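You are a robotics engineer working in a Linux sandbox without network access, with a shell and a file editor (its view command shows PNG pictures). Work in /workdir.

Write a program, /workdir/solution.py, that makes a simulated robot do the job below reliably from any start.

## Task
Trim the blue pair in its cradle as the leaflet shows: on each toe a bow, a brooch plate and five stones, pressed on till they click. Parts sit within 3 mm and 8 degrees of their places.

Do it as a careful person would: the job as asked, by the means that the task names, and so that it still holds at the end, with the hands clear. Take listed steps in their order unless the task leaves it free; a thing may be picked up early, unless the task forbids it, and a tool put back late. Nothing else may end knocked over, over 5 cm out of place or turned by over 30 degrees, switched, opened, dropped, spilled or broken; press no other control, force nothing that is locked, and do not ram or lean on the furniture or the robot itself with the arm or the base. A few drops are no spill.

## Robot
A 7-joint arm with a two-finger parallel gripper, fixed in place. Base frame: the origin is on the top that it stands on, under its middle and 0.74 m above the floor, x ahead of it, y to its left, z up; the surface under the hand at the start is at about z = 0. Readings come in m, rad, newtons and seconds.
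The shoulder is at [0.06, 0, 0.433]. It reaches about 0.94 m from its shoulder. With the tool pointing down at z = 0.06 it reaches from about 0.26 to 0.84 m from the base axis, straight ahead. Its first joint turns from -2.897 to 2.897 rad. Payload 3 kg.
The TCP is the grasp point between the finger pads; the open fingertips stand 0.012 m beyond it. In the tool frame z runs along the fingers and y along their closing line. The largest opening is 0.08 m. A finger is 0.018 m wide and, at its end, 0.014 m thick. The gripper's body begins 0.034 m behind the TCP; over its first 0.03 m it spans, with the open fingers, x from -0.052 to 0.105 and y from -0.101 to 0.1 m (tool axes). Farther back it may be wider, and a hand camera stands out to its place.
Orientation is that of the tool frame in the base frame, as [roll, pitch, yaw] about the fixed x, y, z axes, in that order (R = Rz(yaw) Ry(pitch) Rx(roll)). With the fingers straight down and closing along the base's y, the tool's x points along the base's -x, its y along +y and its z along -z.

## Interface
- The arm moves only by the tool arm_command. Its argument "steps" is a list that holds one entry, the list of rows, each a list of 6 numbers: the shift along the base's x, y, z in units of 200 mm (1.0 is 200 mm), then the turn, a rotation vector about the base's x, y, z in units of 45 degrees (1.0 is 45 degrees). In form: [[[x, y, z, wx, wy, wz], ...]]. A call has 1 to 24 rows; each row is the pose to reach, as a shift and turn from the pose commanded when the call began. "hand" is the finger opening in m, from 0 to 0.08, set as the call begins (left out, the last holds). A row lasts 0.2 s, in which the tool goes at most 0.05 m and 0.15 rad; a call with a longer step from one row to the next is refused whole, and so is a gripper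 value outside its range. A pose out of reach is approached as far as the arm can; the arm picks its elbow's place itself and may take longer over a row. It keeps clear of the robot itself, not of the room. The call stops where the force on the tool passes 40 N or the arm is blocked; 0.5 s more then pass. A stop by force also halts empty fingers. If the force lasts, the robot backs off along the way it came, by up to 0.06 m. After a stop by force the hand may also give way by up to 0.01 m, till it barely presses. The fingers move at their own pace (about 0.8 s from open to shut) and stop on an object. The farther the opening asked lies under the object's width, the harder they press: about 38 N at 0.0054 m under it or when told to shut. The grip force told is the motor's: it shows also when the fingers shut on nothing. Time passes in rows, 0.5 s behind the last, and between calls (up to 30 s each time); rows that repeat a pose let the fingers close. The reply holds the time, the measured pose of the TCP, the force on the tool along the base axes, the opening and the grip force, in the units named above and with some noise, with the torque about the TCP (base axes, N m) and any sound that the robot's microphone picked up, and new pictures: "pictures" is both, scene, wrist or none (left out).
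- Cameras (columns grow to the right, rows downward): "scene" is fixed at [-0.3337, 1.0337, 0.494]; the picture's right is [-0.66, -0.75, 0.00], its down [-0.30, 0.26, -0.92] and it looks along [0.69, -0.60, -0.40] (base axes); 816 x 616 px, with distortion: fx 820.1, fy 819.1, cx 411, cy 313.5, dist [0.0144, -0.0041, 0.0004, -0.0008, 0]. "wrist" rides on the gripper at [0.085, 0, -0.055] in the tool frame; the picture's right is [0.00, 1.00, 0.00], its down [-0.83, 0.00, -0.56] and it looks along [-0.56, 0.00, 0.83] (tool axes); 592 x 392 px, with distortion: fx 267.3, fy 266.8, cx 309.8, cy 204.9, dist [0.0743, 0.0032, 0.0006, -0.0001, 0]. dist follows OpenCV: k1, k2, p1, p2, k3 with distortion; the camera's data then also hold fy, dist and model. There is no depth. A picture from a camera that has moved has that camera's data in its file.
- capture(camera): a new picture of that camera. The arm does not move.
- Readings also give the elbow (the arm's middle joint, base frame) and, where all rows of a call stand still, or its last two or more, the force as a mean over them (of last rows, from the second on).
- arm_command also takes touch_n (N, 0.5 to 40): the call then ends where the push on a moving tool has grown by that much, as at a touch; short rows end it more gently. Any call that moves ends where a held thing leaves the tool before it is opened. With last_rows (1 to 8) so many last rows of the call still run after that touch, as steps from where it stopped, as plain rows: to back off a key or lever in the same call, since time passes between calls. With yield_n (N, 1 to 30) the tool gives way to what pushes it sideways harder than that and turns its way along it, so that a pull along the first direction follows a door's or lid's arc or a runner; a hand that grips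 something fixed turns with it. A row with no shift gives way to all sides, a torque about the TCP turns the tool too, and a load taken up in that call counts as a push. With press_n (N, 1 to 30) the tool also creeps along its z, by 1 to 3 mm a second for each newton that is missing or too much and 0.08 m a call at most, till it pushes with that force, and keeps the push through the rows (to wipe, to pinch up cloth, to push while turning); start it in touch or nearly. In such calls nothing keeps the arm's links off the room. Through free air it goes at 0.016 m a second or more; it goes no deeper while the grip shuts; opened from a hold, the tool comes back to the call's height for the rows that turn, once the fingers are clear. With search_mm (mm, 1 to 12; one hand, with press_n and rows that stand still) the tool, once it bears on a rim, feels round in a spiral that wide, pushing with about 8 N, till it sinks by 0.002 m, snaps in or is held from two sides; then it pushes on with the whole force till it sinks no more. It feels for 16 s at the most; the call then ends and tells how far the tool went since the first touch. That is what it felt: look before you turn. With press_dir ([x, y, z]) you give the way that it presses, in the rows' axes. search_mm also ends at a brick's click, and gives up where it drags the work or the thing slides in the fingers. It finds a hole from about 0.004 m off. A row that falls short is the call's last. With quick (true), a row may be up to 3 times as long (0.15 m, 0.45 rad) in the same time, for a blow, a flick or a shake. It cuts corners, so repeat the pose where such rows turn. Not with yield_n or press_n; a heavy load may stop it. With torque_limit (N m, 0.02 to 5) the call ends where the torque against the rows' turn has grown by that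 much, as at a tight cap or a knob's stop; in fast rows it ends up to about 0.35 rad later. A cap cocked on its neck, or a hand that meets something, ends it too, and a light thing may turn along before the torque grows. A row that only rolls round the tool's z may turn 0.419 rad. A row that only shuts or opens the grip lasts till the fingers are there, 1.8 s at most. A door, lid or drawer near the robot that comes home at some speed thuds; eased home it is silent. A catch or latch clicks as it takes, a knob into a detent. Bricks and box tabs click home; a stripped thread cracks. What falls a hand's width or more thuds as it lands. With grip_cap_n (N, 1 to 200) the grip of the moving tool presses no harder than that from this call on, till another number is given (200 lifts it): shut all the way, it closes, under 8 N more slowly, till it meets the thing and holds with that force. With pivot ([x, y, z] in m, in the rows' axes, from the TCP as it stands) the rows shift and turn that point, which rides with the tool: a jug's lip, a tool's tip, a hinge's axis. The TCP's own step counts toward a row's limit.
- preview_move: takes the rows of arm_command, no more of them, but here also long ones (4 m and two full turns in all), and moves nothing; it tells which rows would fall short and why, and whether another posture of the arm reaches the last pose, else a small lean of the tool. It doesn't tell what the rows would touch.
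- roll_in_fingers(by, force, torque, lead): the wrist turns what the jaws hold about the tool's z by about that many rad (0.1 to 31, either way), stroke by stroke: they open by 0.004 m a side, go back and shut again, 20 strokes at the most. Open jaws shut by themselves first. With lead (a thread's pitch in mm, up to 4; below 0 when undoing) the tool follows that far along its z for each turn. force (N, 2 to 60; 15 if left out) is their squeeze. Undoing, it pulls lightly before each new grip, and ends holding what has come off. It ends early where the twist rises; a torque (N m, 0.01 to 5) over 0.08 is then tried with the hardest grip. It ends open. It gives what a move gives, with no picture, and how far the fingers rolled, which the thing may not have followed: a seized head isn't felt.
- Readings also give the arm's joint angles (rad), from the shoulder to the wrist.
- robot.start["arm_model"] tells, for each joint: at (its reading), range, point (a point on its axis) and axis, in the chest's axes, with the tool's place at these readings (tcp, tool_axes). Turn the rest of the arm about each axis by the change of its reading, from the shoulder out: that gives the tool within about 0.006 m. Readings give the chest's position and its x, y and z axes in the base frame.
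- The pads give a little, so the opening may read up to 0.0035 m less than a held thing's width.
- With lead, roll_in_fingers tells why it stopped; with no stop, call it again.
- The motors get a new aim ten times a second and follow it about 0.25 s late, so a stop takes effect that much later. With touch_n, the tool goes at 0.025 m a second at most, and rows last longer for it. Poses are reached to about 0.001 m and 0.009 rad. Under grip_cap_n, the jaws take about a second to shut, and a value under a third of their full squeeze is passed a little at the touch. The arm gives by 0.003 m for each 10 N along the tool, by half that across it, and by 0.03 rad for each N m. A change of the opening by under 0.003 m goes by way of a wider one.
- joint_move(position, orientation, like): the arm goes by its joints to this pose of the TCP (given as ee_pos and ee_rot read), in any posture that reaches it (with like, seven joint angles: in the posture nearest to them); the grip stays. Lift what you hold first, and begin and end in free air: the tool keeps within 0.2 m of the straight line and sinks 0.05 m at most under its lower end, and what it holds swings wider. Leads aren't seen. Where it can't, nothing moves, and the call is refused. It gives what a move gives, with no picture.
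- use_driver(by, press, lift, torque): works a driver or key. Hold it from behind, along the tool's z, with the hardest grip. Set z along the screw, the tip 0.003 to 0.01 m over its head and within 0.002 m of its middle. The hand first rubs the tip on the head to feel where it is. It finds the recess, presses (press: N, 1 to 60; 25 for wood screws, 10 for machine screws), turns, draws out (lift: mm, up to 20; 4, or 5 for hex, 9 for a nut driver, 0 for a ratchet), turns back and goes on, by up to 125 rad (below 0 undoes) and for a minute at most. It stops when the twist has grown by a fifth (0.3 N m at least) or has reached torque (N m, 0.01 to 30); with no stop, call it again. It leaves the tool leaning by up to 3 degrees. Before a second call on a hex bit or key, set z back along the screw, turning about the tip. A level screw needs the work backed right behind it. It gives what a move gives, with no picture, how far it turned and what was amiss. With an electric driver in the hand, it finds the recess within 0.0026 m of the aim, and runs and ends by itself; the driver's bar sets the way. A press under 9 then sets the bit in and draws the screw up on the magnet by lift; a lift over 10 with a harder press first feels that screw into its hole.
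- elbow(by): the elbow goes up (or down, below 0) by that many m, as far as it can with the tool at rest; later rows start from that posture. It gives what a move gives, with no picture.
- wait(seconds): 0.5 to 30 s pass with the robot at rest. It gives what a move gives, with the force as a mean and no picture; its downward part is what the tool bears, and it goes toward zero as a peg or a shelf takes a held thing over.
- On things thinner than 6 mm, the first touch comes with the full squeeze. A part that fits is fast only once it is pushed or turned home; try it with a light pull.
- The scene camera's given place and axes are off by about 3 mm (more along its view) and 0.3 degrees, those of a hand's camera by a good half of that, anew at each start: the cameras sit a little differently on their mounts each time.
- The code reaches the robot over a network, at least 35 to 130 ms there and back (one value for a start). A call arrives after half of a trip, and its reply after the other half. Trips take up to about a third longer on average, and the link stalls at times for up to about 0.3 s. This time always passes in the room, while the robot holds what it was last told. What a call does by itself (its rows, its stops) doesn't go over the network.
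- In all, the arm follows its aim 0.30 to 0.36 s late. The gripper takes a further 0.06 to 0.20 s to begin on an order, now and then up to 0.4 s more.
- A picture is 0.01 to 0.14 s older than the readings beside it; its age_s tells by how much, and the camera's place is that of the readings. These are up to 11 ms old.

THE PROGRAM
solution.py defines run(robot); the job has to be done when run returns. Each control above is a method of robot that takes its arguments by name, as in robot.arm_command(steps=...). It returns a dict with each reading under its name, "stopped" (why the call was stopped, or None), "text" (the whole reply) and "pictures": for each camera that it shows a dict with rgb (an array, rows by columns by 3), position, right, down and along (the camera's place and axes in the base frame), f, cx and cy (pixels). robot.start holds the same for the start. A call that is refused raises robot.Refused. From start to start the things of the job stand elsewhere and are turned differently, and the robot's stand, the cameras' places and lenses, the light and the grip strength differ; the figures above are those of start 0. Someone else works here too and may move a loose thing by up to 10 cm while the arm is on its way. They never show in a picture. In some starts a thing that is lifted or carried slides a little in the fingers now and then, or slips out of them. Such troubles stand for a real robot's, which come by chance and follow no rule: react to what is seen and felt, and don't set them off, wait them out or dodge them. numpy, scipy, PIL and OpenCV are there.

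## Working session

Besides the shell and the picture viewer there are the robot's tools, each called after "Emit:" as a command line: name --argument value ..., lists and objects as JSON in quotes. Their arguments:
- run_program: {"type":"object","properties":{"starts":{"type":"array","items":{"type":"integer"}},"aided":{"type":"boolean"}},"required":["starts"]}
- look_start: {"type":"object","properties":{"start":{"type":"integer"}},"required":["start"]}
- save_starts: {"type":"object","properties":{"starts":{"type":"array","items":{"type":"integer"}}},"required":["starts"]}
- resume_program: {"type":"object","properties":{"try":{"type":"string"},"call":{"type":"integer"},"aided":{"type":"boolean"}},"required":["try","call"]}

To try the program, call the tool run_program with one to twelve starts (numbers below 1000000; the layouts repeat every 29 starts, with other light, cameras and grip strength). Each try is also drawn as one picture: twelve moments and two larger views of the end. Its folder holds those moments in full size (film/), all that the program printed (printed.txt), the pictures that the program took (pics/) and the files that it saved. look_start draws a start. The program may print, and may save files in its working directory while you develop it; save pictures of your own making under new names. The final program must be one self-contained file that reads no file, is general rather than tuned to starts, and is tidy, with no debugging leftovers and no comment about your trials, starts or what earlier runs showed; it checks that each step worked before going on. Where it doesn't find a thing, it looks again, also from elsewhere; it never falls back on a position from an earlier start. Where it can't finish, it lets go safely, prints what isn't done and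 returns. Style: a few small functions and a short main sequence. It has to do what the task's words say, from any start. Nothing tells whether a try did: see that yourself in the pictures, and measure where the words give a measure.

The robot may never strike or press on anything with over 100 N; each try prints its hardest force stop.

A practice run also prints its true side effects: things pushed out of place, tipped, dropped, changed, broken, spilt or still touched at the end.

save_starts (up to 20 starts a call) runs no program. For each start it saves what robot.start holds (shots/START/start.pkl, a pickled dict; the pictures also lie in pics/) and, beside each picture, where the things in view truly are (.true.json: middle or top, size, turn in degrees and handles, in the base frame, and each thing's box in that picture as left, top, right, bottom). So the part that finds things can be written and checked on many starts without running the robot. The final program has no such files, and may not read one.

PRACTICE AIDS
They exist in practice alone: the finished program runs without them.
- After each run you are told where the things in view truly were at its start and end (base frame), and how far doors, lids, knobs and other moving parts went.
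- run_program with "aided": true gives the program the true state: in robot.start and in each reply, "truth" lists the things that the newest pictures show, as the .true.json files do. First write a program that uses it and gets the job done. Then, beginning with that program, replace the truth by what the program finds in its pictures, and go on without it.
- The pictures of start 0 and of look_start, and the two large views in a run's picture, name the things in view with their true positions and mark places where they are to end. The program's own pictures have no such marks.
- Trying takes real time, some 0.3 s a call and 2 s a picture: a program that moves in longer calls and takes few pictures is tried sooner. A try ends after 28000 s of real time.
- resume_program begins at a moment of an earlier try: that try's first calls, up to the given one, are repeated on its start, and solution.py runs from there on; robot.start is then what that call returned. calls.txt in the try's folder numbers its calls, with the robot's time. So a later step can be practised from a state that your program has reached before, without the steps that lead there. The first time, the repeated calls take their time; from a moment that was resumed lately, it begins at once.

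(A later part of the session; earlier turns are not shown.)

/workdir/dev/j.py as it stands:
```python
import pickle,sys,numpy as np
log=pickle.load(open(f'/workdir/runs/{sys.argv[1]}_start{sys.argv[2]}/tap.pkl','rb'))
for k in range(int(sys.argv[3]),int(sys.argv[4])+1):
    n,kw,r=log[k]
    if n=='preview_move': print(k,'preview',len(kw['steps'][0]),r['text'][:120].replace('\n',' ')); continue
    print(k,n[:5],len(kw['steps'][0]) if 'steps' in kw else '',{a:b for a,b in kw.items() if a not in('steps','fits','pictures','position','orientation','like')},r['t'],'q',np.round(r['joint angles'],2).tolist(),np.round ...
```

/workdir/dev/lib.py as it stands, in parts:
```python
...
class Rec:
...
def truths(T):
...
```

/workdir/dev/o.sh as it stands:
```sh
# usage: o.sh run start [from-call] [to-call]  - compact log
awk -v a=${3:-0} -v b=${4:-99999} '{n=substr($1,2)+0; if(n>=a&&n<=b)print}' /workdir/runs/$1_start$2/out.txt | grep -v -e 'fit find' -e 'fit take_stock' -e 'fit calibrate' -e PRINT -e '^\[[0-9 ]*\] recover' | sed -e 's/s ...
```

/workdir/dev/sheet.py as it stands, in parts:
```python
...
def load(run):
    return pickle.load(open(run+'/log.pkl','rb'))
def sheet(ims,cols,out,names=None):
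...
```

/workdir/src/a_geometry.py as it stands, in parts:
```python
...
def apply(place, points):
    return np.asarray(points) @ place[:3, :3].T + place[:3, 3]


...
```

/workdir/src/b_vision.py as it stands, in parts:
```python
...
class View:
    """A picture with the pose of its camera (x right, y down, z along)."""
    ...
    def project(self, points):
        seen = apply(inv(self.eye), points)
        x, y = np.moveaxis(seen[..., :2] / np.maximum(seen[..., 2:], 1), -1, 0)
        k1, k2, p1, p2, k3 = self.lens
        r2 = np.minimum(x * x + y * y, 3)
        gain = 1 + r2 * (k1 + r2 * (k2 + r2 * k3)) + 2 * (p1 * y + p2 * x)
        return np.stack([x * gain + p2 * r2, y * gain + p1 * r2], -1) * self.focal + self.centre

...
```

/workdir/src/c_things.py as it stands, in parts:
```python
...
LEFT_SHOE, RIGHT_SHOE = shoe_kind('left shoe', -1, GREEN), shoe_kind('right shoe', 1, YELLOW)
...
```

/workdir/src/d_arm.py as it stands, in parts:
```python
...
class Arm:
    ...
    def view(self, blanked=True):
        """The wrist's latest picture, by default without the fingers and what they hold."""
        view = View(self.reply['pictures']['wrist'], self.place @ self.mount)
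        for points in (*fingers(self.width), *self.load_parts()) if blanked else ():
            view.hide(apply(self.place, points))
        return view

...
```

Emit:
run_program --starts '[30,34,36,42,44,54,57,46,32,53]' --aided true

```text
start 30: the program ran to its end; ended at 794 s after 369 calls; force stops 0; side effects: none; picture: runs/021_start30/film.png
truly, at the start (base frame, m): shoe cradle middle [0.341, 0.278, 0.027], turned 87.0 degrees; blue left shoe middle [0.362, -0.172, 0.063], turned -76.0 degrees; blue right shoe middle [0.524, 0.03, 0.06], turned -97.0 degrees; white bow middle [0.23, 0.58, 0.024], turned -90.0 degrees; gold brooch plate middle [0.373, 0.58, 0.025], turned -90.0 degrees; white bow middle [0.298, 0.58, 0.024], turned -90.0 degrees; gold brooch plate middle [0.447, 0.58, 0.025], turned -90.0 degrees; pink stone middle [0.472, 0.446, 0.015], turned -56.0 degrees; pink stone middle [0.438, 0.675, 0.015], turned 102.0 degrees; pink stone middle [0.267, 0.425, 0.015], turned -57.0 degrees; pink stone middle [0.193, 0.421, 0.015], turned -161.0 degrees; green centre stone middle [0.135, 0.415, 0.009], turned -86.0 degrees; pink stone middle [0.288, 0.661, 0.015], turned 36.0 degrees; pink stone middle [0.176, 0.31, 0.015], turned -101.0 degrees; pink stone middle [0.508, 0.429, 0.015], turned -76.0 degrees; pink stone middle [0.345, 0.654, 0.015], turned 118.0 degrees
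truly, at the end (base frame, m): shoe cradle middle [0.341, 0.278, 0.027], turned 87.0 degrees; blue left shoe middle [0.348, 0.334, 0.081], turned -93.0 degrees; blue right shoe middle [0.339, 0.223, 0.081], turned -93.0 degrees; white bow middle [0.404, 0.331, 0.075], turned -94.0 degrees; gold brooch plate middle [0.404, 0.331, 0.082], turned -5.0 degrees; white bow middle [0.395, 0.22, 0.075], turned -93.0 degrees; gold brooch plate middle [0.395, 0.22, 0.082], turned -5.0 degrees; pink stone middle [0.417, 0.342, 0.087], turned -17.0 degrees; pink stone middle [0.384, 0.233, 0.087], turned 85.0 degrees; pink stone middle [0.393, 0.344, 0.087], turned 178.0 degrees; pink stone middle [0.415, 0.318, 0.087], turned 88.0 degrees; green centre stone middle [0.396, 0.22, 0.09], turned -10.0 degrees; pink stone middle [0.406, 0.207, 0.087], turned -45.0 degrees; pink stone middle [0.391, 0.32, 0.087], turned -90.0 degrees; pink stone middle [0.383, 0.209, 0.087], turned -66.0 degrees; pink stone middle [0.408, 0.231, 0.087], turned 144.0 degrees
Both shoes are trimmed.
cpu 205 calls 370

start 34: the program ran to its end; ended at 1140 s after 509 calls; force stops 1, the hardest at 40 N; side effects: none; picture: runs/021_start34/film.png
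truly, at the start (base frame, m): shoe cradle middle [0.375, 0.27, 0.027], turned -90.0 degrees; blue left shoe middle [0.369, -0.065, 0.063], turned 90.0 degrees; blue right shoe middle [0.368, 0.05, 0.063], turned 90.0 degrees; white bow middle [0.23, 0.63, 0.024], turned -90.0 degrees; gold brooch plate middle [0.373, 0.63, 0.025], turned -90.0 degrees; white bow middle [0.298, 0.63, 0.024], turned -90.0 degrees; gold brooch plate middle [0.447, 0.63, 0.025], turned -90.0 degrees; pink stone middle [0.452, 0.448, 0.015], turned 97.0 degrees; pink stone middle [0.253, 0.447, 0.015], turned -151.0 degrees; pink stone middle [0.405, 0.439, 0.015], turned 178.0 degrees; pink stone middle [0.356, 0.716, 0.015], turned -53.0 degrees; green centre stone middle [0.175, 0.444, 0.018], turned -161.0 degrees; pink stone middle [0.5, 0.408, 0.015], turned 24.0 degrees; pink stone middle [0.444, 0.543, 0.015], turned -42.0 degrees; pink stone middle [0.304, 0.693, 0.015], turned -83.0 degrees; pink stone middle [0.172, 0.589, 0.015], turned 55.0 degrees
truly, at the end (base frame, m): shoe cradle middle [0.375, 0.27, 0.027], turned -90.0 degrees; blue left shoe middle [0.372, 0.214, 0.081], turned 89.0 degrees; blue right shoe middle [0.373, 0.325, 0.081], turned 91.0 degrees; white bow middle [0.315, 0.214, 0.075], turned -91.0 degrees; gold brooch plate middle [0.316, 0.214, 0.082], turned -8.0 degrees; white bow middle [0.317, 0.325, 0.075], turned -92.0 degrees; gold brooch plate middle [0.317, 0.324, 0.082], turned 1.0 degrees; pink stone middle [0.329, 0.224, 0.087], turned 90.0 degrees; pink stone middle [0.302, 0.203, 0.087], turned 174.0 degrees; pink stone middle [0.305, 0.336, 0.087], turned -112.0 degrees; pink stone middle [0.329, 0.336, 0.087], turned -93.0 degrees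; green centre stone middle [0.315, 0.214, 0.09], turned 146.0 degrees; pink stone middle [0.326, 0.2, 0.087], turned -116.0 degrees; pink stone middle [0.305, 0.312, 0.087], turned 5.0 degrees; pink stone middle [0.329, 0.312, 0.087], turned -140.0 degrees; pink stone middle [0.305, 0.227, 0.087], turned -34.0 degrees
Both shoes are trimmed.
cpu 345 calls 510

start 36: the program ran to its end; ended at 708 s after 348 calls; force stops 0; side effects: none; picture: runs/021_start36/film.png
truly, at the start (base frame, m): shoe cradle middle [0.375, 0.22, 0.027], turned -90.0 degrees; blue left shoe middle [0.368, -0.115, 0.063], turned 90.0 degrees; blue right shoe middle [0.368, 0.0, 0.063], turned 90.0 degrees; white bow middle [0.23, 0.58, 0.024], turned -90.0 degrees; gold brooch plate middle [0.373, 0.58, 0.025], turned -90.0 degrees; white bow middle [0.298, 0.58, 0.024], turned -90.0 degrees; gold brooch plate middle [0.447, 0.58, 0.025], turned -90.0 degrees; pink stone middle [0.244, 0.436, 0.015], turned 21.0 degrees; pink stone middle [0.186, 0.432, 0.015], turned -121.0 degrees; pink stone middle [0.468, 0.474, 0.015], turned 28.0 degrees; pink stone middle [0.43, 0.396, 0.015], turned 67.0 degrees; green centre stone middle [0.473, 0.408, 0.018], turned -95.0 degrees; pink stone middle [0.494, 0.366, 0.015], turned -116.0 degrees; pink stone middle [0.186, 0.27, 0.015], turned -10.0 degrees; pink stone middle [0.298, 0.366, 0.015], turned -128.0 degrees; pink stone middle [0.22, 0.658, 0.015], turned 112.0 degrees
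truly, at the end (base frame, m): shoe cradle middle [0.375, 0.22, 0.027], turned -90.0 degrees; blue left shoe middle [0.371, 0.164, 0.081], turned 90.0 degrees; blue right shoe middle [0.374, 0.276, 0.081], turned 89.0 degrees; white bow middle [0.315, 0.164, 0.075], turned -91.0 degrees; gold brooch plate middle [0.315, 0.164, 0.081], turned 179.0 degrees; white bow middle [0.318, 0.277, 0.075], turned -90.0 degrees; gold brooch plate middle [0.318, 0.276, 0.082], turned -178.0 degrees; pink stone middle [0.303, 0.176, 0.086], turned -137.0 degrees; pink stone middle [0.329, 0.288, 0.087], turned 105.0 degrees; pink stone middle [0.33, 0.264, 0.087], turned -10.0 degrees; green centre stone middle [0.315, 0.164, 0.09], turned -127.0 degrees; pink stone middle [0.327, 0.176, 0.086], turned -178.0 degrees; pink stone middle [0.305, 0.288, 0.087], turned -53.0 degrees; pink stone middle [0.302, 0.152, 0.086], turned 173.0 degrees; pink stone middle [0.306, 0.264, 0.087], turned 177.0 degrees; green centre stone middle [0.318, 0.276, 0.09], turned -135.0 degrees
Both shoes are trimmed.
cpu 172 calls 349

start 42: the program ran to its end; ended at 660 s after 227 calls; force stops 0; side effects: none; picture: runs/021_start42/film.png
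truly, at the start (base frame, m): shoe cradle middle [0.375, 0.22, 0.027], turned -90.0 degrees; blue left shoe middle [0.378, -0.165, 0.063], turned 95.0 degrees; blue right shoe middle [0.368, 0.0, 0.063], turned 90.0 degrees; white bow middle [0.23, 0.58, 0.024], turned -90.0 degrees; gold brooch plate middle [0.373, 0.58, 0.025], turned -90.0 degrees; white bow middle [0.298, 0.58, 0.024], turned -90.0 degrees; gold brooch plate middle [0.447, 0.58, 0.025], turned -90.0 degrees; pink stone middle [0.339, 0.456, 0.015], turned -64.0 degrees; pink stone middle [0.126, 0.438, 0.007], turned -90.0 degrees; pink stone middle [0.437, 0.68, 0.015], turned 134.0 degrees; pink stone middle [0.225, 0.647, 0.015], turned -15.0 degrees; green centre stone middle [0.344, 0.375, 0.018], turned -66.0 degrees; pink stone middle [0.171, 0.547, 0.015], turned 9.0 degrees; pink stone middle [0.453, 0.43, 0.015], turned 74.0 degrees; pink stone middle [0.494, 0.378, 0.015], turned -178.0 degrees; pink stone middle [0.211, 0.192, 0.015], turned 42.0 degrees
truly, at the end (base frame, m): shoe cradle middle [0.375, 0.22, 0.027], turned -90.0 degrees; blue left shoe middle [0.394, -0.113, 0.063], turned 95.0 degrees; blue right shoe middle [0.271, -0.007, 0.063], turned 88.0 degrees; white bow middle [0.23, 0.58, 0.024], turned -90.0 degrees; gold brooch plate middle [0.373, 0.58, 0.025], turned -90.0 degrees; white bow middle [0.298, 0.58, 0.024], turned -90.0 degrees; gold brooch plate middle [0.447, 0.58, 0.025], turned -90.0 degrees; pink stone middle [0.339, 0.456, 0.015], turned -64.0 degrees; pink stone middle [0.126, 0.438, 0.007], turned -90.0 degrees; pink stone middle [0.437, 0.68, 0.015], turned 134.0 degrees; pink stone middle [0.225, 0.647, 0.015], turned -15.0 degrees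; green centre stone middle [0.344, 0.375, 0.018], turned -66.0 degrees; pink stone middle [0.171, 0.547, 0.015], turned 9.0 degrees; pink stone middle [0.453, 0.43, 0.015], turned 74.0 degrees; pink stone middle [0.494, 0.378, 0.015], turned -178.0 degrees; pink stone middle [0.239, 0.433, 0.015], turned 117.0 degrees
Not done: left shoe, right shoe, bow on the left shoe, bow on the righ
cpu 413 calls 228

start 44: the program ran to its end; ended at 817 s after 369 calls; force stops 0; side effects: none; picture: runs/021_start44/film.png
truly, at the start (base frame, m): shoe cradle middle [0.415, -0.096, 0.027], turned -126.0 degrees; blue left shoe middle [0.179, -0.342, 0.063], turned 45.0 degrees; blue right shoe middle [0.26, -0.261, 0.063], turned 45.0 degrees; white bow middle [0.573, 0.247, 0.024], turned -135.0 degrees; gold brooch plate middle [0.674, 0.146, 0.025], turned -135.0 degrees; white bow middle [0.621, 0.199, 0.024], turned -135.0 degrees; gold brooch plate middle [0.726, 0.094, 0.025], turned -135.0 degrees; pink stone middle [0.503, 0.143, 0.015], turned -121.0 degrees; pink stone middle [0.446, 0.147, 0.015], turned -138.0 degrees; pink stone middle [0.602, 0.022, 0.015], turned -84.0 degrees; pink stone middle [0.688, 0.006, 0.015], turned -148.0 degrees; green centre stone middle [0.361, 0.122, 0.018], turned -99.0 degrees; pink stone middle [0.43, 0.229, 0.006], turned 108.0 degrees; pink stone middle [0.485, 0.286, 0.006], turned 97.0 degrees; pink stone middle [0.489, 0.234, 0.015], turned 16.0 degrees; pink stone middle [0.784, 0.158, 0.015], turned 79.0 degrees
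truly, at the end (base frame, m): shoe cradle middle [0.415, -0.096, 0.027], turned -126.0 degrees; blue left shoe middle [0.382, -0.14, 0.081], turned 53.0 degrees; blue right shoe middle [0.447, -0.05, 0.081], turned 54.0 degrees; white bow middle [0.338, -0.106, 0.075], turned -127.0 degrees; gold brooch plate middle [0.338, -0.106, 0.082], turned 143.0 degrees; white bow middle [0.401, -0.017, 0.075], turned -125.0 degrees; gold brooch plate middle [0.401, -0.017, 0.082], turned 146.0 degrees; pink stone middle [0.335, -0.089, 0.087], turned 173.0 degrees; pink stone middle [0.418, -0.013, 0.087], turned -142.0 degrees; pink stone middle [0.398, 0.0, 0.087], turned 178.0 degrees; green centre stone middle [0.337, -0.106, 0.09], turned -137.0 degrees; pink stone middle [0.321, -0.108, 0.087], turned 162.0 degrees; pink stone middle [0.405, -0.033, 0.087], turned 50.0 degrees; pink stone middle [0.354, -0.103, 0.087], turned -155.0 degrees; pink stone middle [0.385, -0.02, 0.087], turned 120.0 degrees; green centre stone middle [0.401, -0.017, 0.09], turned -138.0 degrees
Both shoes are trimmed.
cpu 232 calls 370

start 54: the program ran to its end; ended at 1390 s after 622 calls; force stops 0; side effects: none; picture: runs/021_start54/film.png
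truly, at the start (base frame, m): shoe cradle middle [0.375, 0.22, 0.027], turned -90.0 degrees; blue left shoe middle [0.321, -0.161, 0.063], turned 92.0 degrees; blue right shoe middle [0.42, -0.009, 0.063], turned 69.0 degrees; white bow middle [0.23, 0.58, 0.024], turned -90.0 degrees; gold brooch plate middle [0.373, 0.58, 0.025], turned -90.0 degrees; white bow middle [0.298, 0.58, 0.024], turned -90.0 degrees; gold brooch plate middle [0.447, 0.58, 0.025], turned -90.0 degrees; pink stone middle [0.148, 0.428, 0.006], turned -89.0 degrees; pink stone middle [0.389, 0.504, 0.015], turned -166.0 degrees; pink stone middle [0.237, 0.452, 0.015], turned 174.0 degrees; pink stone middle [0.367, 0.361, 0.015], turned 15.0 degrees; green centre stone middle [0.178, 0.224, 0.018], turned 96.0 degrees; pink stone middle [0.519, 0.443, 0.015], turned 3.0 degrees; pink stone middle [0.263, 0.48, 0.015], turned 153.0 degrees; pink stone middle [0.33, 0.402, 0.015], turned -160.0 degrees; pink stone middle [0.517, 0.415, 0.015], turned -89.0 degrees
truly, at the end (base frame, m): shoe cradle middle [0.375, 0.22, 0.027], turned -90.0 degrees; blue left shoe middle [0.375, 0.165, 0.081], turned 90.0 degrees; blue right shoe middle [0.375, 0.276, 0.081], turned 90.0 degrees; white bow middle [0.319, 0.165, 0.075], turned -91.0 degrees; gold brooch plate middle [0.319, 0.166, 0.082], turned -179.0 degrees; white bow middle [0.318, 0.277, 0.075], turned -91.0 degrees; gold brooch plate middle [0.319, 0.277, 0.082], turned 177.0 degrees; pink stone middle [0.306, 0.266, 0.087], turned 133.0 degrees; pink stone middle [0.307, 0.29, 0.087], turned 67.0 degrees; pink stone middle [0.307, 0.178, 0.087], turned 63.0 degrees; pink stone middle [0.331, 0.178, 0.087], turned -30.0 degrees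; green centre stone middle [0.318, 0.277, 0.09], turned 137.0 degrees; pink stone middle [0.331, 0.289, 0.087], turned 44.0 degrees; pink stone middle [0.307, 0.154, 0.087], turned 170.0 degrees; pink stone middle [0.331, 0.154, 0.087], turned 111.0 degrees; pink stone middle [0.33, 0.265, 0.087], turned -136.0 degrees
Both shoes are trimmed.
cpu 448 calls 623

start 57: the program ran to its end; ended at 1555 s after 786 calls; force stops 0; side effects: none; picture: runs/021_start57/film.png
truly, at the start (base frame, m): shoe cradle middle [0.562, 0.032, 0.027], turned -135.0 degrees; blue left shoe middle [0.349, -0.275, 0.063], turned 53.0 degrees; blue right shoe middle [0.395, -0.061, 0.063], turned 51.0 degrees; white bow middle [0.714, 0.389, 0.024], turned -135.0 degrees; gold brooch plate middle [0.815, 0.288, 0.025], turned -135.0 degrees; white bow middle [0.762, 0.341, 0.024], turned -135.0 degrees; gold brooch plate middle [0.868, 0.235, 0.025], turned -135.0 degrees; pink stone middle [0.409, 0.136, 0.015], turned 75.0 degrees; pink stone middle [0.651, 0.421, 0.015], turned -148.0 degrees; pink stone middle [0.762, 0.028, 0.015], turned 13.0 degrees; pink stone middle [0.788, 0.099, 0.015], turned -102.0 degrees; green centre stone middle [0.532, 0.384, 0.009], turned -128.0 degrees; pink stone middle [0.823, 0.153, 0.015], turned -123.0 degrees; pink stone middle [0.514, 0.265, 0.015], turned 35.0 degrees; pink stone middle [0.587, 0.267, 0.015], turned 39.0 degrees; pink stone middle [0.552, 0.273, 0.015], turned 134.0 degrees
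truly, at the end (base frame, m): shoe cradle middle [0.562, 0.032, 0.027], turned -135.0 degrees; blue left shoe middle [0.268, -0.263, 0.063], turned 44.0 degrees; blue right shoe middle [0.395, -0.061, 0.063], turned 51.0 degrees; white bow middle [0.714, 0.389, 0.024], turned -135.0 degrees; gold brooch plate middle [0.815, 0.288, 0.025], turned -135.0 degrees; white bow middle [0.762, 0.341, 0.024], turned -135.0 degrees; gold brooch plate middle [0.868, 0.235, 0.025], turned -135.0 degrees; pink stone middle [0.409, 0.136, 0.015], turned 75.0 degrees; pink stone middle [0.651, 0.421, 0.015], turned -148.0 degrees; pink stone middle [0.493, 0.205, 0.015], turned -2.0 degrees; pink stone middle [0.788, 0.099, 0.015], turned -102.0 degrees; green centre stone middle [0.532, 0.384, 0.009], turned -128.0 degrees; pink stone middle [0.823, 0.153, 0.015], turned -123.0 degrees; pink stone middle [0.514, 0.265, 0.015], turned 35.0 degrees; pink stone middle [0.587, 0.267, 0.015], turned 39.0 degrees; pink stone middle [0.552, 0.273, 0.015], turned 134.0 degrees
Not done: left shoe, right shoe, bow on the left shoe, bow on the righ
cpu 547 calls 787

start 46: the program ran to its end; ended at 590 s after 202 calls; force stops 0; side effects: none; picture: runs/021_start46/film.png
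truly, at the start (base frame, m): shoe cradle middle [0.375, 0.32, 0.027], turned -90.0 degrees; blue left shoe middle [0.413, -0.006, 0.063], turned 84.0 degrees; blue right shoe middle [0.368, 0.1, 0.063], turned 90.0 degrees; white bow middle [0.23, 0.68, 0.024], turned -90.0 degrees; gold brooch plate middle [0.373, 0.68, 0.025], turned -90.0 degrees; white bow middle [0.298, 0.68, 0.024], turned -90.0 degrees; gold brooch plate middle [0.447, 0.68, 0.025], turned -90.0 degrees; pink stone middle [0.38, 0.546, 0.015], turned 108.0 degrees; pink stone middle [0.273, 0.552, 0.015], turned 31.0 degrees; pink stone middle [0.188, 0.442, 0.015], turned 148.0 degrees; pink stone middle [0.511, 0.602, 0.015], turned 95.0 degrees; green centre stone middle [0.31, 0.476, 0.018], turned 147.0 degrees; pink stone middle [0.339, 0.745, 0.015], turned 136.0 degrees; pink stone middle [0.467, 0.565, 0.015], turned 169.0 degrees; pink stone middle [0.201, 0.242, 0.015], turned -92.0 degrees; pink stone middle [0.441, 0.623, 0.015], turned 60.0 degrees
truly, at the end (base frame, m): shoe cradle middle [0.375, 0.32, 0.027], turned -90.0 degrees; blue left shoe middle [0.413, -0.006, 0.063], turned 84.0 degrees; blue right shoe middle [0.368, 0.1, 0.063], turned 90.0 degrees; white bow middle [0.23, 0.68, 0.024], turned -90.0 degrees; gold brooch plate middle [0.373, 0.68, 0.025], turned -90.0 degrees; white bow middle [0.298, 0.68, 0.024], turned -90.0 degrees; gold brooch plate middle [0.447, 0.68, 0.025], turned -90.0 degrees; pink stone middle [0.38, 0.546, 0.015], turned 108.0 degrees; pink stone middle [0.273, 0.552, 0.015], turned 31.0 degrees; pink stone middle [0.188, 0.442, 0.015], turned 148.0 degrees; pink stone middle [0.511, 0.602, 0.015], turned 95.0 degrees; green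 centre stone middle [0.31, 0.476, 0.018], turned 147.0 degrees; pink stone middle [0.339, 0.745, 0.015], turned 136.0 degrees; pink stone middle [0.467, 0.565, 0.015], turned 169.0 degrees; pink stone middle [0.201, 0.242, 0.015], turned -92.0 degrees; pink stone middle [0.441, 0.623, 0.015], turned 60.0 degrees
Not done: left shoe, right shoe, bow on the left shoe, bow on the righ
cpu 411 calls 203

start 32: the program ran to its end; ended at 739 s after 273 calls; force stops 1, the hardest at 42 N; side effects: none; picture: runs/021_start32/film.png
truly, at the start (base frame, m): shoe cradle middle [0.395, -0.001, 0.027], turned -171.0 degrees; blue left shoe middle [0.424, -0.347, 0.063], turned -79.0 degrees; blue right shoe middle [0.368, -0.2, 0.063], turned 90.0 degrees; white bow middle [0.23, 0.38, 0.024], turned -90.0 degrees; gold brooch plate middle [0.373, 0.38, 0.025], turned -90.0 degrees; white bow middle [0.298, 0.38, 0.024], turned -90.0 degrees; gold brooch plate middle [0.447, 0.38, 0.025], turned -90.0 degrees; pink stone middle [0.318, 0.477, 0.015], turned 79.0 degrees; pink stone middle [0.311, 0.25, 0.015], turned -147.0 degrees; pink stone middle [0.407, 0.246, 0.015], turned -77.0 degrees; pink stone middle [0.405, 0.197, 0.015], turned 73.0 degrees; green centre stone middle [0.173, 0.322, 0.018], turned 80.0 degrees; pink stone middle [0.518, 0.291, 0.015], turned 48.0 degrees; pink stone middle [0.229, 0.323, 0.015], turned -17.0 degrees; pink stone middle [0.225, 0.217, 0.015], turned -16.0 degrees; pink stone middle [0.451, 0.445, 0.015], turned 162.0 degrees
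truly, at the end (base frame, m): shoe cradle middle [0.395, -0.001, 0.027], turned -171.0 degrees; blue left shoe middle [0.342, -0.009, 0.081], turned 9.0 degrees; blue right shoe middle [0.368, -0.2, 0.063], turned 90.0 degrees; white bow middle [0.23, 0.38, 0.024], turned -90.0 degrees; gold brooch plate middle [0.373, 0.38, 0.025], turned -90.0 degrees; white bow middle [0.298, 0.38, 0.024], turned -90.0 degrees; gold brooch plate middle [0.447, 0.38, 0.025], turned -90.0 degrees; pink stone middle [0.318, 0.477, 0.015], turned 79.0 degrees; pink stone middle [0.311, 0.25, 0.015], turned -147.0 degrees; pink stone middle [0.407, 0.246, 0.015], turned -77.0 degrees; pink stone middle [0.405, 0.197, 0.015], turned 73.0 degrees; green centre stone middle [0.173, 0.322, 0.018], turned 80.0 degrees; pink stone middle [0.518, 0.291, 0.015], turned 48.0 degrees; pink stone middle [0.229, 0.323, 0.015], turned -17.0 degrees; pink stone middle [0.225, 0.217, 0.015], turned -16.0 degrees; pink stone middle [0.451, 0.445, 0.015], turned 162.0 degrees
Not done: right shoe, bow on the left shoe, bow on the right shoe, bro
cpu 463 calls 274

start 53: the program ran to its end; ended at 729 s after 372 calls; force stops 0; side effects: none; picture: runs/021_start53/film.png
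truly, at the start (base frame, m): shoe cradle middle [0.375, 0.22, 0.027], turned -90.0 degrees; blue left shoe middle [0.368, -0.115, 0.063], turned 90.0 degrees; blue right shoe middle [0.386, 0.032, 0.063], turned -87.0 degrees; white bow middle [0.23, 0.58, 0.024], turned -90.0 degrees; gold brooch plate middle [0.373, 0.58, 0.025], turned -90.0 degrees; white bow middle [0.298, 0.58, 0.024], turned -90.0 degrees; gold brooch plate middle [0.447, 0.58, 0.025], turned -90.0 degrees; pink stone middle [0.414, 0.656, 0.015], turned -94.0 degrees; pink stone middle [0.216, 0.207, 0.015], turned 91.0 degrees; pink stone middle [0.46, 0.479, 0.015], turned 23.0 degrees; pink stone middle [0.51, 0.487, 0.015], turned 125.0 degrees; green centre stone middle [0.25, 0.421, 0.018], turned -56.0 degrees; pink stone middle [0.263, 0.663, 0.015], turned 47.0 degrees; pink stone middle [0.16, 0.305, 0.015], turned -170.0 degrees; pink stone middle [0.185, 0.563, 0.015], turned 176.0 degrees; pink stone middle [0.489, 0.517, 0.015], turned -12.0 degrees
truly, at the end (base frame, m): shoe cradle middle [0.375, 0.22, 0.027], turned -90.0 degrees; blue left shoe middle [0.375, 0.166, 0.081], turned 89.0 degrees; blue right shoe middle [0.373, 0.276, 0.081], turned 89.0 degrees; white bow middle [0.319, 0.166, 0.075], turned -89.0 degrees; gold brooch plate middle [0.319, 0.166, 0.082], turned 1.0 degrees; white bow middle [0.316, 0.277, 0.075], turned -91.0 degrees; gold brooch plate middle [0.317, 0.277, 0.082], turned 0.0 degrees; pink stone middle [0.329, 0.289, 0.087], turned -20.0 degrees; pink stone middle [0.307, 0.178, 0.087], turned 123.0 degrees; pink stone middle [0.305, 0.289, 0.087], turned 81.0 degrees; green centre stone middle [0.319, 0.166, 0.09], turned -101.0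 degrees; pink stone middle [0.329, 0.265, 0.087], turned -15.0 degrees; pink stone middle [0.331, 0.179, 0.087], turned -139.0 degrees; pink stone middle [0.307, 0.154, 0.087], turned -122.0 degrees; pink stone middle [0.305, 0.265, 0.087], turned 4.0 degrees; green centre stone middle [0.316, 0.277, 0.09], turned 125.0 degrees
Both shoes are trimmed.
cpu 180 calls 373
```

```bash
cd /workdir; for s in 30 34 36 42 44 54 57 46 32 53; do echo "== $s"; grep -E "SETBACK|SLID|hemmed|FAILED" runs/021_start$s/out.txt | cut -c1-130 | head -14; done
```

```text
== 30
[22 67] hemmed_in [455.8, 358.8, 27.0, 0.0, 0.0, 0.0] (7s)
[24 102] hemmed_in [174.1, 308.8, 9.0, 0.0, 0.0, 0.0] (4s)
[56 182] check_load ('SLID', [86.4, -3.7, 33.0, 0.1, -2.9, -2.1]) 
[126 298] check_load ('SLID', [-0.1, -0.1, 13.0, 90.5, 2.5, 0.2]) 
[128 300] check_load ('SLID', [0.1, -0.2, 13.8, 90.0, -0.2, 0.1]) 
[130 301] check_load ('SLID', [-0.1, -0.1, 13.0, 90.6, 2.6, 0.3]) 
[293 614] check_load ('SLID', [-2.9, 1.6, 15.5, -30.0, -0.2, 0.0]) 
[309 644] SETBACK in pick the fingers did not close on the centre stone
== 34
[22 66] hemmed_in [260.8, 177.4, 27.1, 0.0, 0.0, 0.0] (3s)
[25 101] hemmed_in [500.6, 407.9, 9.0, 0.0, 0.0, 0.0] (18s)
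[36 150] SETBACK in pick the fingers met something above the pink stone
[47 167] hemmed_in [260.9, 177.1, 27.1, 0.0, 0.0, 0.0] (3s)
[50 200] hemmed_in [500.5, 407.6, 9.0, 0.0, 0.0, 0.0] (16s)
[235 557] SETBACK in seat the pink stone did not go home
[249 577] SETBACK in seat the pink stone did not go home
[293 688] SETBACK in pick the fingers did not close on the pink stone
[371 865] SETBACK in seat the pink stone did not go home
[402 922] SETBACK in seat the pink stone did not go home
[409 930] check_load ('SLID', [-2.9, 0.0, 12.0, 180.0, 0.1, 0.0]) 
[416 943] SETBACK in seat the pink stone did not go home
== 36
[23 65] hemmed_in [260.6, 128.3, 27.0, 0.0, 0.0, 0.0] (3s)
[26 101] hemmed_in [493.7, 365.7, 9.0, 0.0, 0.0, 0.0] (8s)
== 42
[23 67] hemmed_in [261.1, 129.4, 26.9, 0.0, 0.0, 0.0] (3s)
[26 102] hemmed_in [209.5, 191.6, 9.0, 0.0, 0.0, 0.0] (2s)
[58 172] SETBACK in seat the arm was stopped: stopped in row 9: the held thing left the tool; the commanded pose is now the measur
[76 224] SETBACK in pick the hand finds no room to grip the left shoe
[93 274] SETBACK in pick the hand finds no room to grip the left shoe
[123 353] SETBACK in pick the hand finds no room to grip the left shoe
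[140 407] SETBACK in pick the hand finds no room to grip the left shoe
[157 460] SETBACK in pick the hand finds no room to grip the left shoe
[187 540] SETBACK in pick the hand finds no room to grip the left shoe
[204 593] SETBACK in pick the hand finds no room to grip the left shoe
[221 649] SETBACK in pick the hand finds no room to grip the left shoe
== 44
[24 68] hemmed_in [268.9, -102.4, 26.9, 0.0, 0.0, 0.0] (5s)
[148 330] check_load ('SLID', [0.1, -0.7, 11.2, 90.2, -1.1, -0.0]) 
[222 486] SETBACK in pick the fingers did not close on the pink stone
== 54
[23 67] hemmed_in [260.7, 128.8, 27.0, 0.0, 0.0, 0.0] (3s)
[206 448] SETBACK in seat the pink stone did not go home
[220 469] SETBACK in seat the pink stone did not go home
[257 563] SETBACK in locate no pink stone was found
[286 642] SETBACK in seat the pink stone did not go home
[321 733] SETBACK in seat the pink stone did not go home
[377 828] SETBACK in seat the pink stone did not go home
[384 837] check_load ('SLID', [3.1, 3.3, 12.1, 45.0, 0.1, 0.0]) 
[391 849] SETBACK in seat the pink stone did not go home
[477 1040] SETBACK in pick the hand finds no room to grip the pink stone
[494 1099] SETBACK in locate no pink stone was found
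[515 1164] SETBACK in locate no pink stone was found
[605 1364] SETBACK in pick the centre stone is not between the fingers as it should be
[612 1374] check_load ('SLID', [-0.6, -1.4, 26.0, 45.0, 22.0, -0.0]) 
== 57
[22 68] hemmed_in [416.6, 47.2, 27.0, 0.0, 0.0, 0.0] (8s)
[24 102] hemmed_in [761.4, 28.1, 9.0, 0.0, 0.0, 0.0] (11s)
[108 268] SETBACK in do_step the left shoe could not be gripped upright
[189 421] SETBACK in do_step the left shoe could not be gripped upright
[269 574] SETBACK in do_step the left shoe could not be gripped upright
[364 756] SETBACK in do_step the left shoe could not be gripped upright
[444 913] SETBACK in do_step the left shoe could not be gripped upright
[523 1064] SETBACK in do_step the left shoe could not be gripped upright
[618 1245] SETBACK in do_step the left shoe could not be gripped upright
[699 1397] SETBACK in do_step the left shoe could not be gripped upright
[780 1545] SETBACK in do_step the left shoe could not be gripped upright
== 46
[22 67] hemmed_in [261.2, 228.9, 27.0, 0.0, 0.0, 0.0] (4s)
[32 120] SETBACK in pick the hand finds no room to grip the left shoe
[49 171] SETBACK in pick the hand finds no room to grip the left shoe
[66 220] SETBACK in pick the hand finds no room to grip the left shoe
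[97 300] SETBACK in pick the hand finds no room to grip the left shoe
[114 350] SETBACK in pick the hand finds no room to grip the left shoe
[131 401] SETBACK in pick the hand finds no room to grip the left shoe
[162 481] SETBACK in pick the hand finds no room to grip the left shoe
[179 528] SETBACK in pick the hand finds no room to grip the left shoe
[196 580] SETBACK in pick the hand finds no room to grip the left shoe
== 32
[24 67] hemmed_in [232.7, 11.7, 9.0, 0.0, 0.0, 0.0] 
[36 117] SETBACK in pick the fingers did not close on the centre stone
[47 140] hemmed_in [228.5, 11.6, 9.0, 0.0, 0.0, 0.0] 
[50 174] hemmed_in [286.1, 94.8, 27.0, 0.0, 0.0, 0.0] (3s)
[94 249] SETBACK in pick the hand finds no room to grip the right shoe
[112 298] SETBACK in pick the hand finds no room to grip the right shoe
[130 345] SETBACK in pick the hand finds no room to grip the right shoe
[162 428] SETBACK in pick the hand finds no room to grip the right shoe
[180 478] SETBACK in pick the hand finds no room to grip the right shoe
[198 530] SETBACK in pick the hand finds no room to grip the right shoe
[231 619] SETBACK in pick the hand finds no room to grip the right shoe
[249 675] SETBACK in pick the hand finds no room to grip the right shoe
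[267 729] SETBACK in pick the hand finds no room to grip the right shoe
== 53
[23 66] hemmed_in [260.6, 127.7, 26.9, 0.0, 0.0, 0.0] (3s)
[26 100] hemmed_in [215.3, 206.1, 9.0, 0.0, 0.0, 0.0] (3s)
[84 0] SETBACK in pick the hand finds no room to grip the right shoe
[134 303] check_load ('SLID', [-0.0, 0.3, 16.3, -89.6, 0.1, 0.0]) 
```

```bash
cd /workdir && W=260 sh dev/o.sh 021 46 26 33; echo; W=260 sh dev/o.sh 021 42 44 77| grep -v sightings; echo; W=260 sh dev/o.sh 021 57 38 70; echo;  W=260 sh dev/o.sh 021 32 24 95 | grep -v take_stock
```

```text
[27 114]    fit check_host [-0.3,0.1,0.0,-0.2,0.0,0.0] q0.81
[32 120]    fit fit_shoe [-1.3,-1.4,1.0,0.7,0.3,-0.5] q0.89
[32 120]    fit fit_shoe [-0.0,-0.1,0.0,0.0,0.1,-0.1] q0.89
[32 120]    fit fit_shoe [2.8,-4.3,0.4,9.4,-4.3,-1.2] q0.61
[32 120]    fit fit_shoe [0.0,-0.6,-0.1,0.3,-0.0,-0.8] q0.64
[32 120]    fit examine_shoe [0.5,0.4,0.0,0.0,0.0,0.0] q0.87
[32 120] locate ('left shoe',[356.0,-0.2,9.0,-6.2,0.0,0.0]) 
[32 120] SETBACK in pick the hand finds no room to grip the left shoe

[44 147]    fit check_host [-0.1,0.3,0.0,0.2,0.0,0.0] q0.94
[50 158]    fit fit_shoe [-0.4,-1.4,0.4,1.5,0.2,-0.5] q0.89
[50 158]    fit fit_shoe [-0.1,-0.0,-0.0,-0.0,0.1,-0.0] q0.88
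[50 158]    fit fit_shoe [4.9,-3.4,-0.3,10.2,-6.1,-0.4] q0.57
[50 158]    fit fit_shoe [0.2,-0.6,-0.1,0.5,-0.4,-0.7] q0.57
[50 158]    fit examine_shoe [0.3,0.4,0.0,0.0,0.0,0.0] q0.88
[50 158] locate ('left shoe',[321.1,-169.9,9.0,5.2,0.0,0.0]) 
[55 168]    fit see_load [0.1,-0.0,-0.5,-0.4,1.1,-0.3] q0.87
[56 169] pick ([86.1,-3.3,34.3,0.8,-0.1,0.0],'w',49.8,'polar',[-26.0,384.0,68.0,32.0,-0.0,-0.0],'grip',26.6) 
[58 172]     . stopped in row 9: the held thing left the tool; the commanded pose is  [] z 184.6 F [-0.1,0.6,0.6] w 0.0
[58 172] SETBACK in seat the arm was stopped: stopped in row 9: the held thing left the tool; the commanded pose is now the measured one
[62 180]     elbow [-1.412,-0.599,1.332,2.477,0.726,0.967,-1.312] [-1.028,-0.255,0.97,2.515,0.293,0.794,-0.998]
[63 182]     joint_move [-1.028,-0.255,0.97,2.515,0.293,0.794,-0.998] [-0.065,-0.147,0.0,2.522,0.002,0.766,-0.784]
[69 190] take_stock mat [344,224,0] 0 s1.00; leafl [543,440,0] 0 s1.00; cradl [375,220,9] 0 s1.00; right [215,-1,9] -4 s0.88; left  [339,-115,9] 4 s0.80; rack [336,578,9] 179 s0.55; bow [294,579,21] 176 s0.97; bow [226,579,21] 5 s0.96; brooc [444,580,21] 89 s0
[71 217]    fit check_host [0.0,-0.3,0.0,-0.1,0.0,0.0] q0.75
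[76 224]    fit fit_shoe [-0.8,-3.9,-0.7,1.6,-0.3,-0.6] q0.87
[76 224]    fit fit_shoe [-0.0,-0.1,-0.1,-0.0,0.1,-0.1] q0.88
[76 224]    fit fit_shoe [2.6,0.7,-1.3,-5.1,-4.7,-2.2] q0.63
[76 224]    fit fit_shoe [0.1,-0.1,-0.1,-0.1,-0.2,-0.2] q0.62
[76 224]    fit examine_shoe [-0.2,0.5,0.0,0.1,0.0,0.0] q0.88
[76 224] locate ('left shoe',[338.0,-118.3,9.0,5.3,0.0,0.0]) 
[76 224] SETBACK in pick the hand finds no room to grip the left shoe

[39 157] set_down [489.6,207.0,64.9,-45.2,0.1,-0.0] (3s)
[41 160]    fit check_host [0.3,0.1,0.0,0.0,0.0,0.0] q0.77
[45 166]    fit fit_shoe [-0.0,0.1,0.5,-0.1,-0.1,-0.5] q0.89
[45 166]    fit fit_shoe [-0.0,-0.0,0.0,-0.0,0.0,-0.0] q0.89
[45 166]    fit fit_shoe [3.3,-2.9,-0.3,8.6,-4.0,-1.3] q0.60
[45 166]    fit fit_shoe [-1.0,-0.7,0.1,0.4,1.3,-0.9] q0.64
[45 166]    fit examine_shoe [0.0,0.4,0.0,0.1,0.0,0.0] q0.88
[45 166] locate ('left shoe',[303.3,-242.2,9.5,-36.7,-0.1,-0.6]) 
[50 176]    fit see_load [-0.4,0.0,-0.7,1.0,1.2,0.2] q0.87
[51 178] pick ([83.6,-3.3,31.9,0.8,-0.1,0.0],'w',50.6,'polar',[-44.0,426.0,66.0,8.0,-0.0,-1.0],'grip',42.6) 
[54 185]     . touch [] z 42.2 F [-0.5,-0.4,-2.5] w 0.0503
[57 190] set_down [284.5,-283.4,82.3,-45.1,0.1,0.1] (3s)
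[62 195]    fit fit_shoe [-0.4,-1.1,0.6,0.8,-0.0,-0.7] q0.89
[62 195]    fit fit_shoe [-0.0,-0.0,-0.0,-0.0,-0.0,-0.1] q0.89
[62 195]    fit fit_shoe [3.1,0.4,-0.2,-6.0,-4.6,-2.3] q0.64
[62 195]    fit fit_shoe [0.1,-0.1,-0.0,0.0,-0.1,-0.2] q0.63
[62 195]    fit examine_shoe [0.1,0.5,0.0,0.1,0.0,0.0] q0.88
[62 195] locate ('left shoe',[228.8,-221.2,9.0,-45.0,0.0,0.0]) 
[67 204]    fit see_load [-0.3,-0.1,-0.3,-0.1,1.3,-0.2] q0.84
[68 206] pick ([85.9,-3.3,31.3,0.8,0.1,0.0],'w',49.5,'polar',[-51.0,365.0,67.0,7.0,0.0,-0.0],'grip',42.2) 

[24 67] explore DONE (69s)
[24 67] hemmed_in [232.7,11.7,9.0,0.0,0.0,0.0] 
[27 101] sightings [('centr',[231.0,11.9,18.5],0,2.0)] 
[35 115]     . stopped in row 1: the force on the tool passed its limit at 42 N (the  [] z 40.7 F [0.4,-1.5,4.5] w 0.0002
[36 117] SETBACK in pick the fingers did not close on the centre stone
[39 125]     .  ['out of reach,approached as far as the arm can: row 11 (row 11: joint 5,6 at its end (1 is at the shoulder); '] z 234.1 F [0.1,-0.3,0.5] w 0.0331
[40 126]     elbow [0.15,0.236,-0.22,2.36,-2.861,-0.567,1.295] [0.152,0.236,-0.222,2.36,-2.861,-0.567,1.295]
[41 131]     joint_move [0.152,0.236,-0.222,2.36,-2.861,-0.567,1.295] [-0.241,-0.194,0.337,2.908,0.387,0.426,-1.806]
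[47 140] hemmed_in [228.5,11.6,9.0,0.0,0.0,0.0] 
[50 174] sightings [] 
[50 174] hemmed_in [286.1,94.8,27.0,0.0,0.0,0.0] (3s)
[53 181] sightings [] 
[56 190]    fit check_host [0.4,-0.1,0.0,-0.2,0.0,0.0] q0.83
[61 197]    fit fit_shoe [0.1,-0.2,0.8,0.3,0.2,-0.2] q0.82
[61 197]    fit fit_shoe [0.0,0.0,-0.1,-0.0,-0.0,-0.0] q0.82
[61 197]    fit fit_shoe [-0.1,-1.9,2.4,0.5,-0.1,-0.6] q0.40
[61 197]    fit fit_shoe [-0.2,0.0,0.1,0.1,0.2,0.3] q0.37
[61 197]    fit examine_shoe [0.2,0.3,0.0,-0.0,0.0,0.0] q0.80
[61 197] locate ('left shoe',[479.1,-336.1,9.0,-169.2,0.0,0.0]) 
[67 207]    fit see_load [-0.2,0.2,-0.4,-0.0,0.5,-0.3] q0.89
[68 209] pick ([86.3,-3.3,33.0,0.8,-0.3,-0.0],'w',49.9,'polar',[-46.0,483.0,67.0,-122.0,-0.0,-0.0],'grip',39.1) 
[71 215]    fit see_load [-0.0,0.0,-0.1,0.1,0.2,-0.1] q0.91
[74 221]     . touch [] z 63.7 F [0.7,0.5,-1.8] w 0.0499
[77 227]     . touch [] z 60.5 F [0.0,-0.2,-2.1] w 0.0499
[79 230] seat ([330.6,47.3,27.0,-80.9,0.0,0.0],'hand',[342.6,-38.7,60.7,-79.9,-0.7,-0.0],'twist',-67) 
[86 238]    fit fit_shoe [-0.0,0.3,1.0,-0.2,0.4,-0.4] q0.94
[86 238]    fit fit_shoe [-0.0,-0.0,0.0,-0.0,0.0,-0.0] q0.93
[86 238]    fit check_host [0.2,-0.0,0.0,-0.1,0.0,0.0] q0.59
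[86 238]    fit verify_shoe [0.8,1.8,0.0,0.0,0.0,0.0] q0.92
[86 238] verify_shoe [-56.7,-54.0,18.0,0.0,0.0,0.0] 
[86 238] do_step DONE left shoe (4s)
[89 242]    fit check_host [0.3,0.2,0.0,0.1,0.0,0.0] q0.64
[94 249]    fit fit_shoe [-1.3,2.0,0.2,-0.8,-0.9,1.2] q0.66
[94 249]    fit fit_shoe [0.1,0.1,-0.1,-0.1,-0.1,0.2] q0.66
[94 249]    fit fit_shoe [-1.9,-2.0,0.2,0.3,-0.1,-0.2] q0.88
[94 249]    fit fit_shoe [-0.0,-0.0,0.0,0.0,0.0,-0.0] q0.88
[94 249]    fit examine_shoe [-0.0,0.1,0.0,0.0,0.0,0.0] q0.87
[94 249] locate ('right shoe',[311.5,-200.2,9.0,0.1,0.0,0.0]) 
[94 249] SETBACK in pick the hand finds no room to grip the right shoe
```

```bash
cd /workdir && grep take_stock runs/021_start57/out.txt | grep -v "fit " | sed -n 2p | cut -c1-900; cat > /tmp/p.py <<'E'
import sys; sys.path.insert(0,'/workdir/dev')
from x1 import *
r=Rec('021_start42'); last={}
for k,l in enumerate(r.log[:80]):
    for t in l[2].get('truth',[]) or []:
        if 'shoe' in t['name'] and 'cradle' not in t['name']:
            v=(t['centre'],t['yaw'])
            if last.get(t['name'])!=v: print(k,l[2]['t'],t['name'],v,'hand',np.round(l[2]['ee_pos'],3)); last[t['name']]=v
for k in range(55,59): print(k,r.log[k][2]['wrist_force'],r.log[k][2]['wrist_torque'],r.log[k][2]['ee_rot'])
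r=Rec('021_start32')
for k in range(66,73): print(k,r.log[k][0],r.log[k][2].get('wrist_force'),r.log[k][2].get('wrist_torque'),r.log[k][2].get('ee_rot'))
E
python3 /tmp/p.py; python3 dev/j.py 021 32 27 42; W=200 sh dev/o.sh 021 53 78 100 | grep -v fit
```

```text
[22 68] take_stock mat [543, 57, 0] -45 s1.00; leafl [834, 58, 0] -46 s1.00; cradl [562, 32, 9] -45 s1.00; right [352, -24, 9] -40 s0.90; left  [303, -242, 9] -37 s0.87; rack [789, 311, 9] -45 s0.64; bow [760, 342, 21] -41 s0.98; bow [714, 388, 21] 130 s0.97; brooc [866, 236, 21] 44 s0.78; brooc [813, 289, 21] 44 s0.75; centr [699, 230, 9] -0 s1.72; centr [532, 384, 0] -0 s1.59; centr [49, -190, 0] -0 s0.50; pink  [550, 273, 9] -0 s1.47; pink  [512, 266, 9] -0 s1.39; pink  [587, 268, 9] -0 s1.38; pink  [409, 137, 9] -0 s1.35; pink  [790, 99, 9] -0 s1.31; pink  [824, 153, 9] -0 s1.26; pink  [761, 28, 9] -0 s1.15; pink  [650, 424, 9] -0 s1.13; pink  [76, -253, 0] -0 s0.38; pink  [92, -269, 0] -0 s0.37 (26s)
0 0.0 blue left shoe ([0.378, -0.165, 0.063], 95.0) hand [0.5 0.3 0.3]
0 0.0 blue right shoe ([0.368, 0.0, 0.063], 90.0) hand [0.5 0.3 0.3]
46 151.4 blue right shoe ([0.271, -0.007, 0.063], 88.0) hand [0.4 0.  0.2]
55 167.6 blue left shoe ([0.377, -0.164, 0.063], 95.0) hand [ 0.4 -0.2  0. ]
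56 169.4 blue left shoe ([0.377, -0.165, 0.088], 95.0) hand [ 0.4 -0.2  0.1]
58 172.5 blue left shoe ([0.394, -0.113, 0.063], 95.0) hand [ 0.4 -0.   0.2]
55 [-0.5, 0.4, -0.3] [0.03, 0.0, -0.01] [-3.14, 0.002, -3.033]
56 [-0.1, -0.7, -1.7] [-0.01, -0.01, -0.02] [-3.14, 0.002, -3.033]
27 arm_c 21 {'hand': 0.08} 101.2 q [-0.49, 0.59, 0.32, 2.76, -1.63, 0.32, 0.93] [282.9, 40.2, 52.9] F [0.0, -0.5, -0.6] w 0.08  
28 preview 13 every row is in reach
29 preview 12 every row is in reach
30 arm_c 13 {'hand': 0.033} 106.0 q [-0.86, 0.51, 0.78, 2.55, -1.0, 0.39, -0.76] [478.3, 48.7, 138.8] F [-0.5, -0.5, 0.9] w 0.0333  
31 arm_c 13 {'hand': 0.033} 109.4 q [-0.98, 0.68, 0.41, 2.82, -1.69, 0.28, -1.5] [251.2, 12.3, 55.4] F [0.5, 0.4, -0.1] w 0.0333  
32 arm_c 3 {} 110.8 q [-1.0, 0.68, 0.39, 2.84, -1.82, 0.28, -1.41] [230.0, 13.1, 56.5] F [0.5, 0.4, 0.1] w 0.0333  
33 arm_c 3 {} 112.2 q [-1.0, 0.68, 0.38, 2.84, -1.82, 0.28, -1.42] [230.3, 12.2, 56.4] F [0.5, 0.2, -0.2] w 0.0333  
34 arm_c 6 {'touch_n': 4} 114.2 q [-1.0, 0.78, 0.38, 2.78, -1.92, 0.33, -1.33] [230.3, 12.5, 35.6] F [0.2, 0.8, -0.3] w 0.0333  
35 arm_c 2 {'hand': 0.0} 115.3 q [-1.0, 0.75, 0.38, 2.8, -1.9, 0.32, -1.34] [231.0, 11.5, 40.7] F [0.4, -1.5, 4.5] w 0.0002 stopped in row 1:  
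36 arm_c 2 {'hand': 0.033} 117.3 q [-1.0, 0.75, 0.38, 2.8, -1.9, 0.32, -1.34] [231.3, 11.0, 40.9] F [0.4, 0.0, -0.3] w 0.0331  
37 arm_c 2 {} 118.5 q [-1.0, 0.75, 0.38, 2.8, -1.9, 0.32, -1.34] [231.2, 11.0, 40.9] F [-1.0, -0.5, 0.9] w 0.0331  
38 arm_c 4 {} 120.1 q [-0.99, 0.63, 0.39, 2.86, -1.78, 0.26, -1.43] [232.3, 11.0, 64.7] F [-0.5, -0.9, 0.3] w 0.0331  
39 arm_c 16 {} 124.9 q [0.15, 0.24, -0.22, 2.36, -2.86, -0.57, 1.3] [401.1, 19.5, 234.1] F [0.1, -0.3, 0.5] w 0.0331  ['out of reach, approached as far as the arm can: row 11 (row 11: joint 5, 6 at its end (1 is at the shoulder); short by 0.014 m and 0.07 rad)']
40 elbow  {'by': 0.4} 126.0 q [0.15, 0.24, -0.22, 2.36, -2.86, -0.57, 1.3] [401.0, 19.7, 233.9] F [-0.2, 0.6, 0.5] w 0.0331  ['out of reach, approached as far as the arm can: row 1']
41 joint  {} 131.4 q [-0.24, -0.19, 0.34, 2.91, 0.39, 0.43, -1.81] [400.7, 19.7, 233.8] F [-1.2, 0.7, -0.4] w 0.0331  
42 preview 16 every row is in reach
[80 189] locate ('right shoe',[443.0,34.9,9.0,-176.7,0.0,0.0]) 
[81 0]     preview would fall short: row 2,3,4,5,6,7 (row 2: joint 3,7 at its end (1 is at the shoulder); short b
[82 0]     preview would fall short: row 2,3,4,5,6,7 (row 2: joint 3,7 at its end (1 is at the shoulder); short b
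[83 0]     preview would fall short: row 2,3,4,5,6,7 (row 2: joint 3,7 at its end (1 is at the shoulder); short b
[84 0]     preview would fall short: row 2,3,4,5,6,7 (row 2: joint 3,7 at its end (1 is at the shoulder); short b
[84 0] SETBACK in pick the hand finds no room to grip the right shoe
[88 203]     joint_move [-2.278,0.197,2.368,2.52,-0.194,0.771,-0.642] [0.077,-0.143,0.021,2.524,0.01,0.759,-0.794]
[94 209] take_stock mat [344,214,0] 0 s1.00; leafl [544,438,0] 0 s1.00; cradl [375,220,9] 0 s1.00; right [440,38,9] -176 s0.94; rack [338,577,9] 0 s0.63; bow [296,576,21] 5 s0.98; bow [230,578,21] 175Traceback (most recent call last):
  File "/tmp/p.py", line 9, in <module>
    for k in range(55,59): print(k,r.log[k][2]['wrist_force'],r.log[k][2]['wrist_torque'],r.log[k][2]['ee_rot'])
                                   ~~~~~~~~~~~^^^^^^^^^^^^^^^
KeyError: 'wrist_force'
```

```bash
cd /workdir && cat > /tmp/p.py <<'E'
import sys; sys.path.insert(0,'/workdir/dev')
from x1 import *
r=Rec('021_start32')
for k in range(66,73):
    if 'wrist_force' in r.log[k][2]: print(k,r.log[k][0],r.log[k][2].get('wrist_force'),r.log[k][2].get('wrist_torque'),r.log[k][2].get('ee_rot'))
ims=[]
def grid(v,P,f):
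    im=np.ascontiguousarray(np.clip(up(v.rgb,f)*1.6,0,255).astype(np.uint8))
    for x in (100,120,140,160,180):
        for z in (40,60,80,100):
            u=((v.project(apply(P,np.array([[x,0.,z]])))[0]+.5)*f).astype(int); cv2.circle(im,tuple(u),2,(255,255,0),-1)
    return im
for s in (7,0,12):
    st=pickle.load(open(f'shots/{s}/start.pkl','rb')); v=View(st['pictures']['scene']); TT=truths(json.load(open(f'shots/{s}/pics/000_scene.true.json'))['things'])
    P=[t for t in TT if t.kind is RIGHT_SHOE][0].place; u=v.project(apply(P,np.array([[100,0,60.]])))[0]
    im=cv2.copyMakeBorder(grid(v,P,4),*(250,)*4,0); x,y=(u*4).astype(int); ims.append(im[y:y+500,x:x+500])
for run,k in (('021_start46',32),('021_start32',94),('021_start32',86)):
    r=Rec(run); v=r.view(k); x=max([x for x in r.log[k][1]['fits'] if x[0]=='fit_shoe'],key=lambda x:x[4]); P=x[3]; v.eye=x[5]
    u=v.project(apply(P,np.array([[140,0,70.]])))[0]; im=cv2.copyMakeBorder(grid(v,P,3),*(250,)*4,0); x,y=(u*3).astype(int); ims.append(im[y:y+500,x:x+500])
sheet(ims,3,'v/a.png',list(range(6)))
E
python3 /tmp/p.py
```

```text
66 arm_command [-0.7, 0.3, 0.8] [0.0, 0.02, -0.04] [-3.138, 0.005, 0.201]
67 arm_command [-1.0, 0.5, 1.3] [0.03, 0.07, -0.01] [-3.136, 0.005, 0.203]
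68 arm_command [-0.2, 0.7, -0.4] [0.02, -0.01, 0.02] [-3.136, 0.005, 0.203]
71 arm_command [0.1, 0.2, -1.4] [0.0, 0.01, -0.03] [3.141, 0.004, 1.747]
72 arm_command [0.3, 1.5, -2.1] [-0.03, -0.01, 0.02] [3.141, 0.004, 1.747]
```

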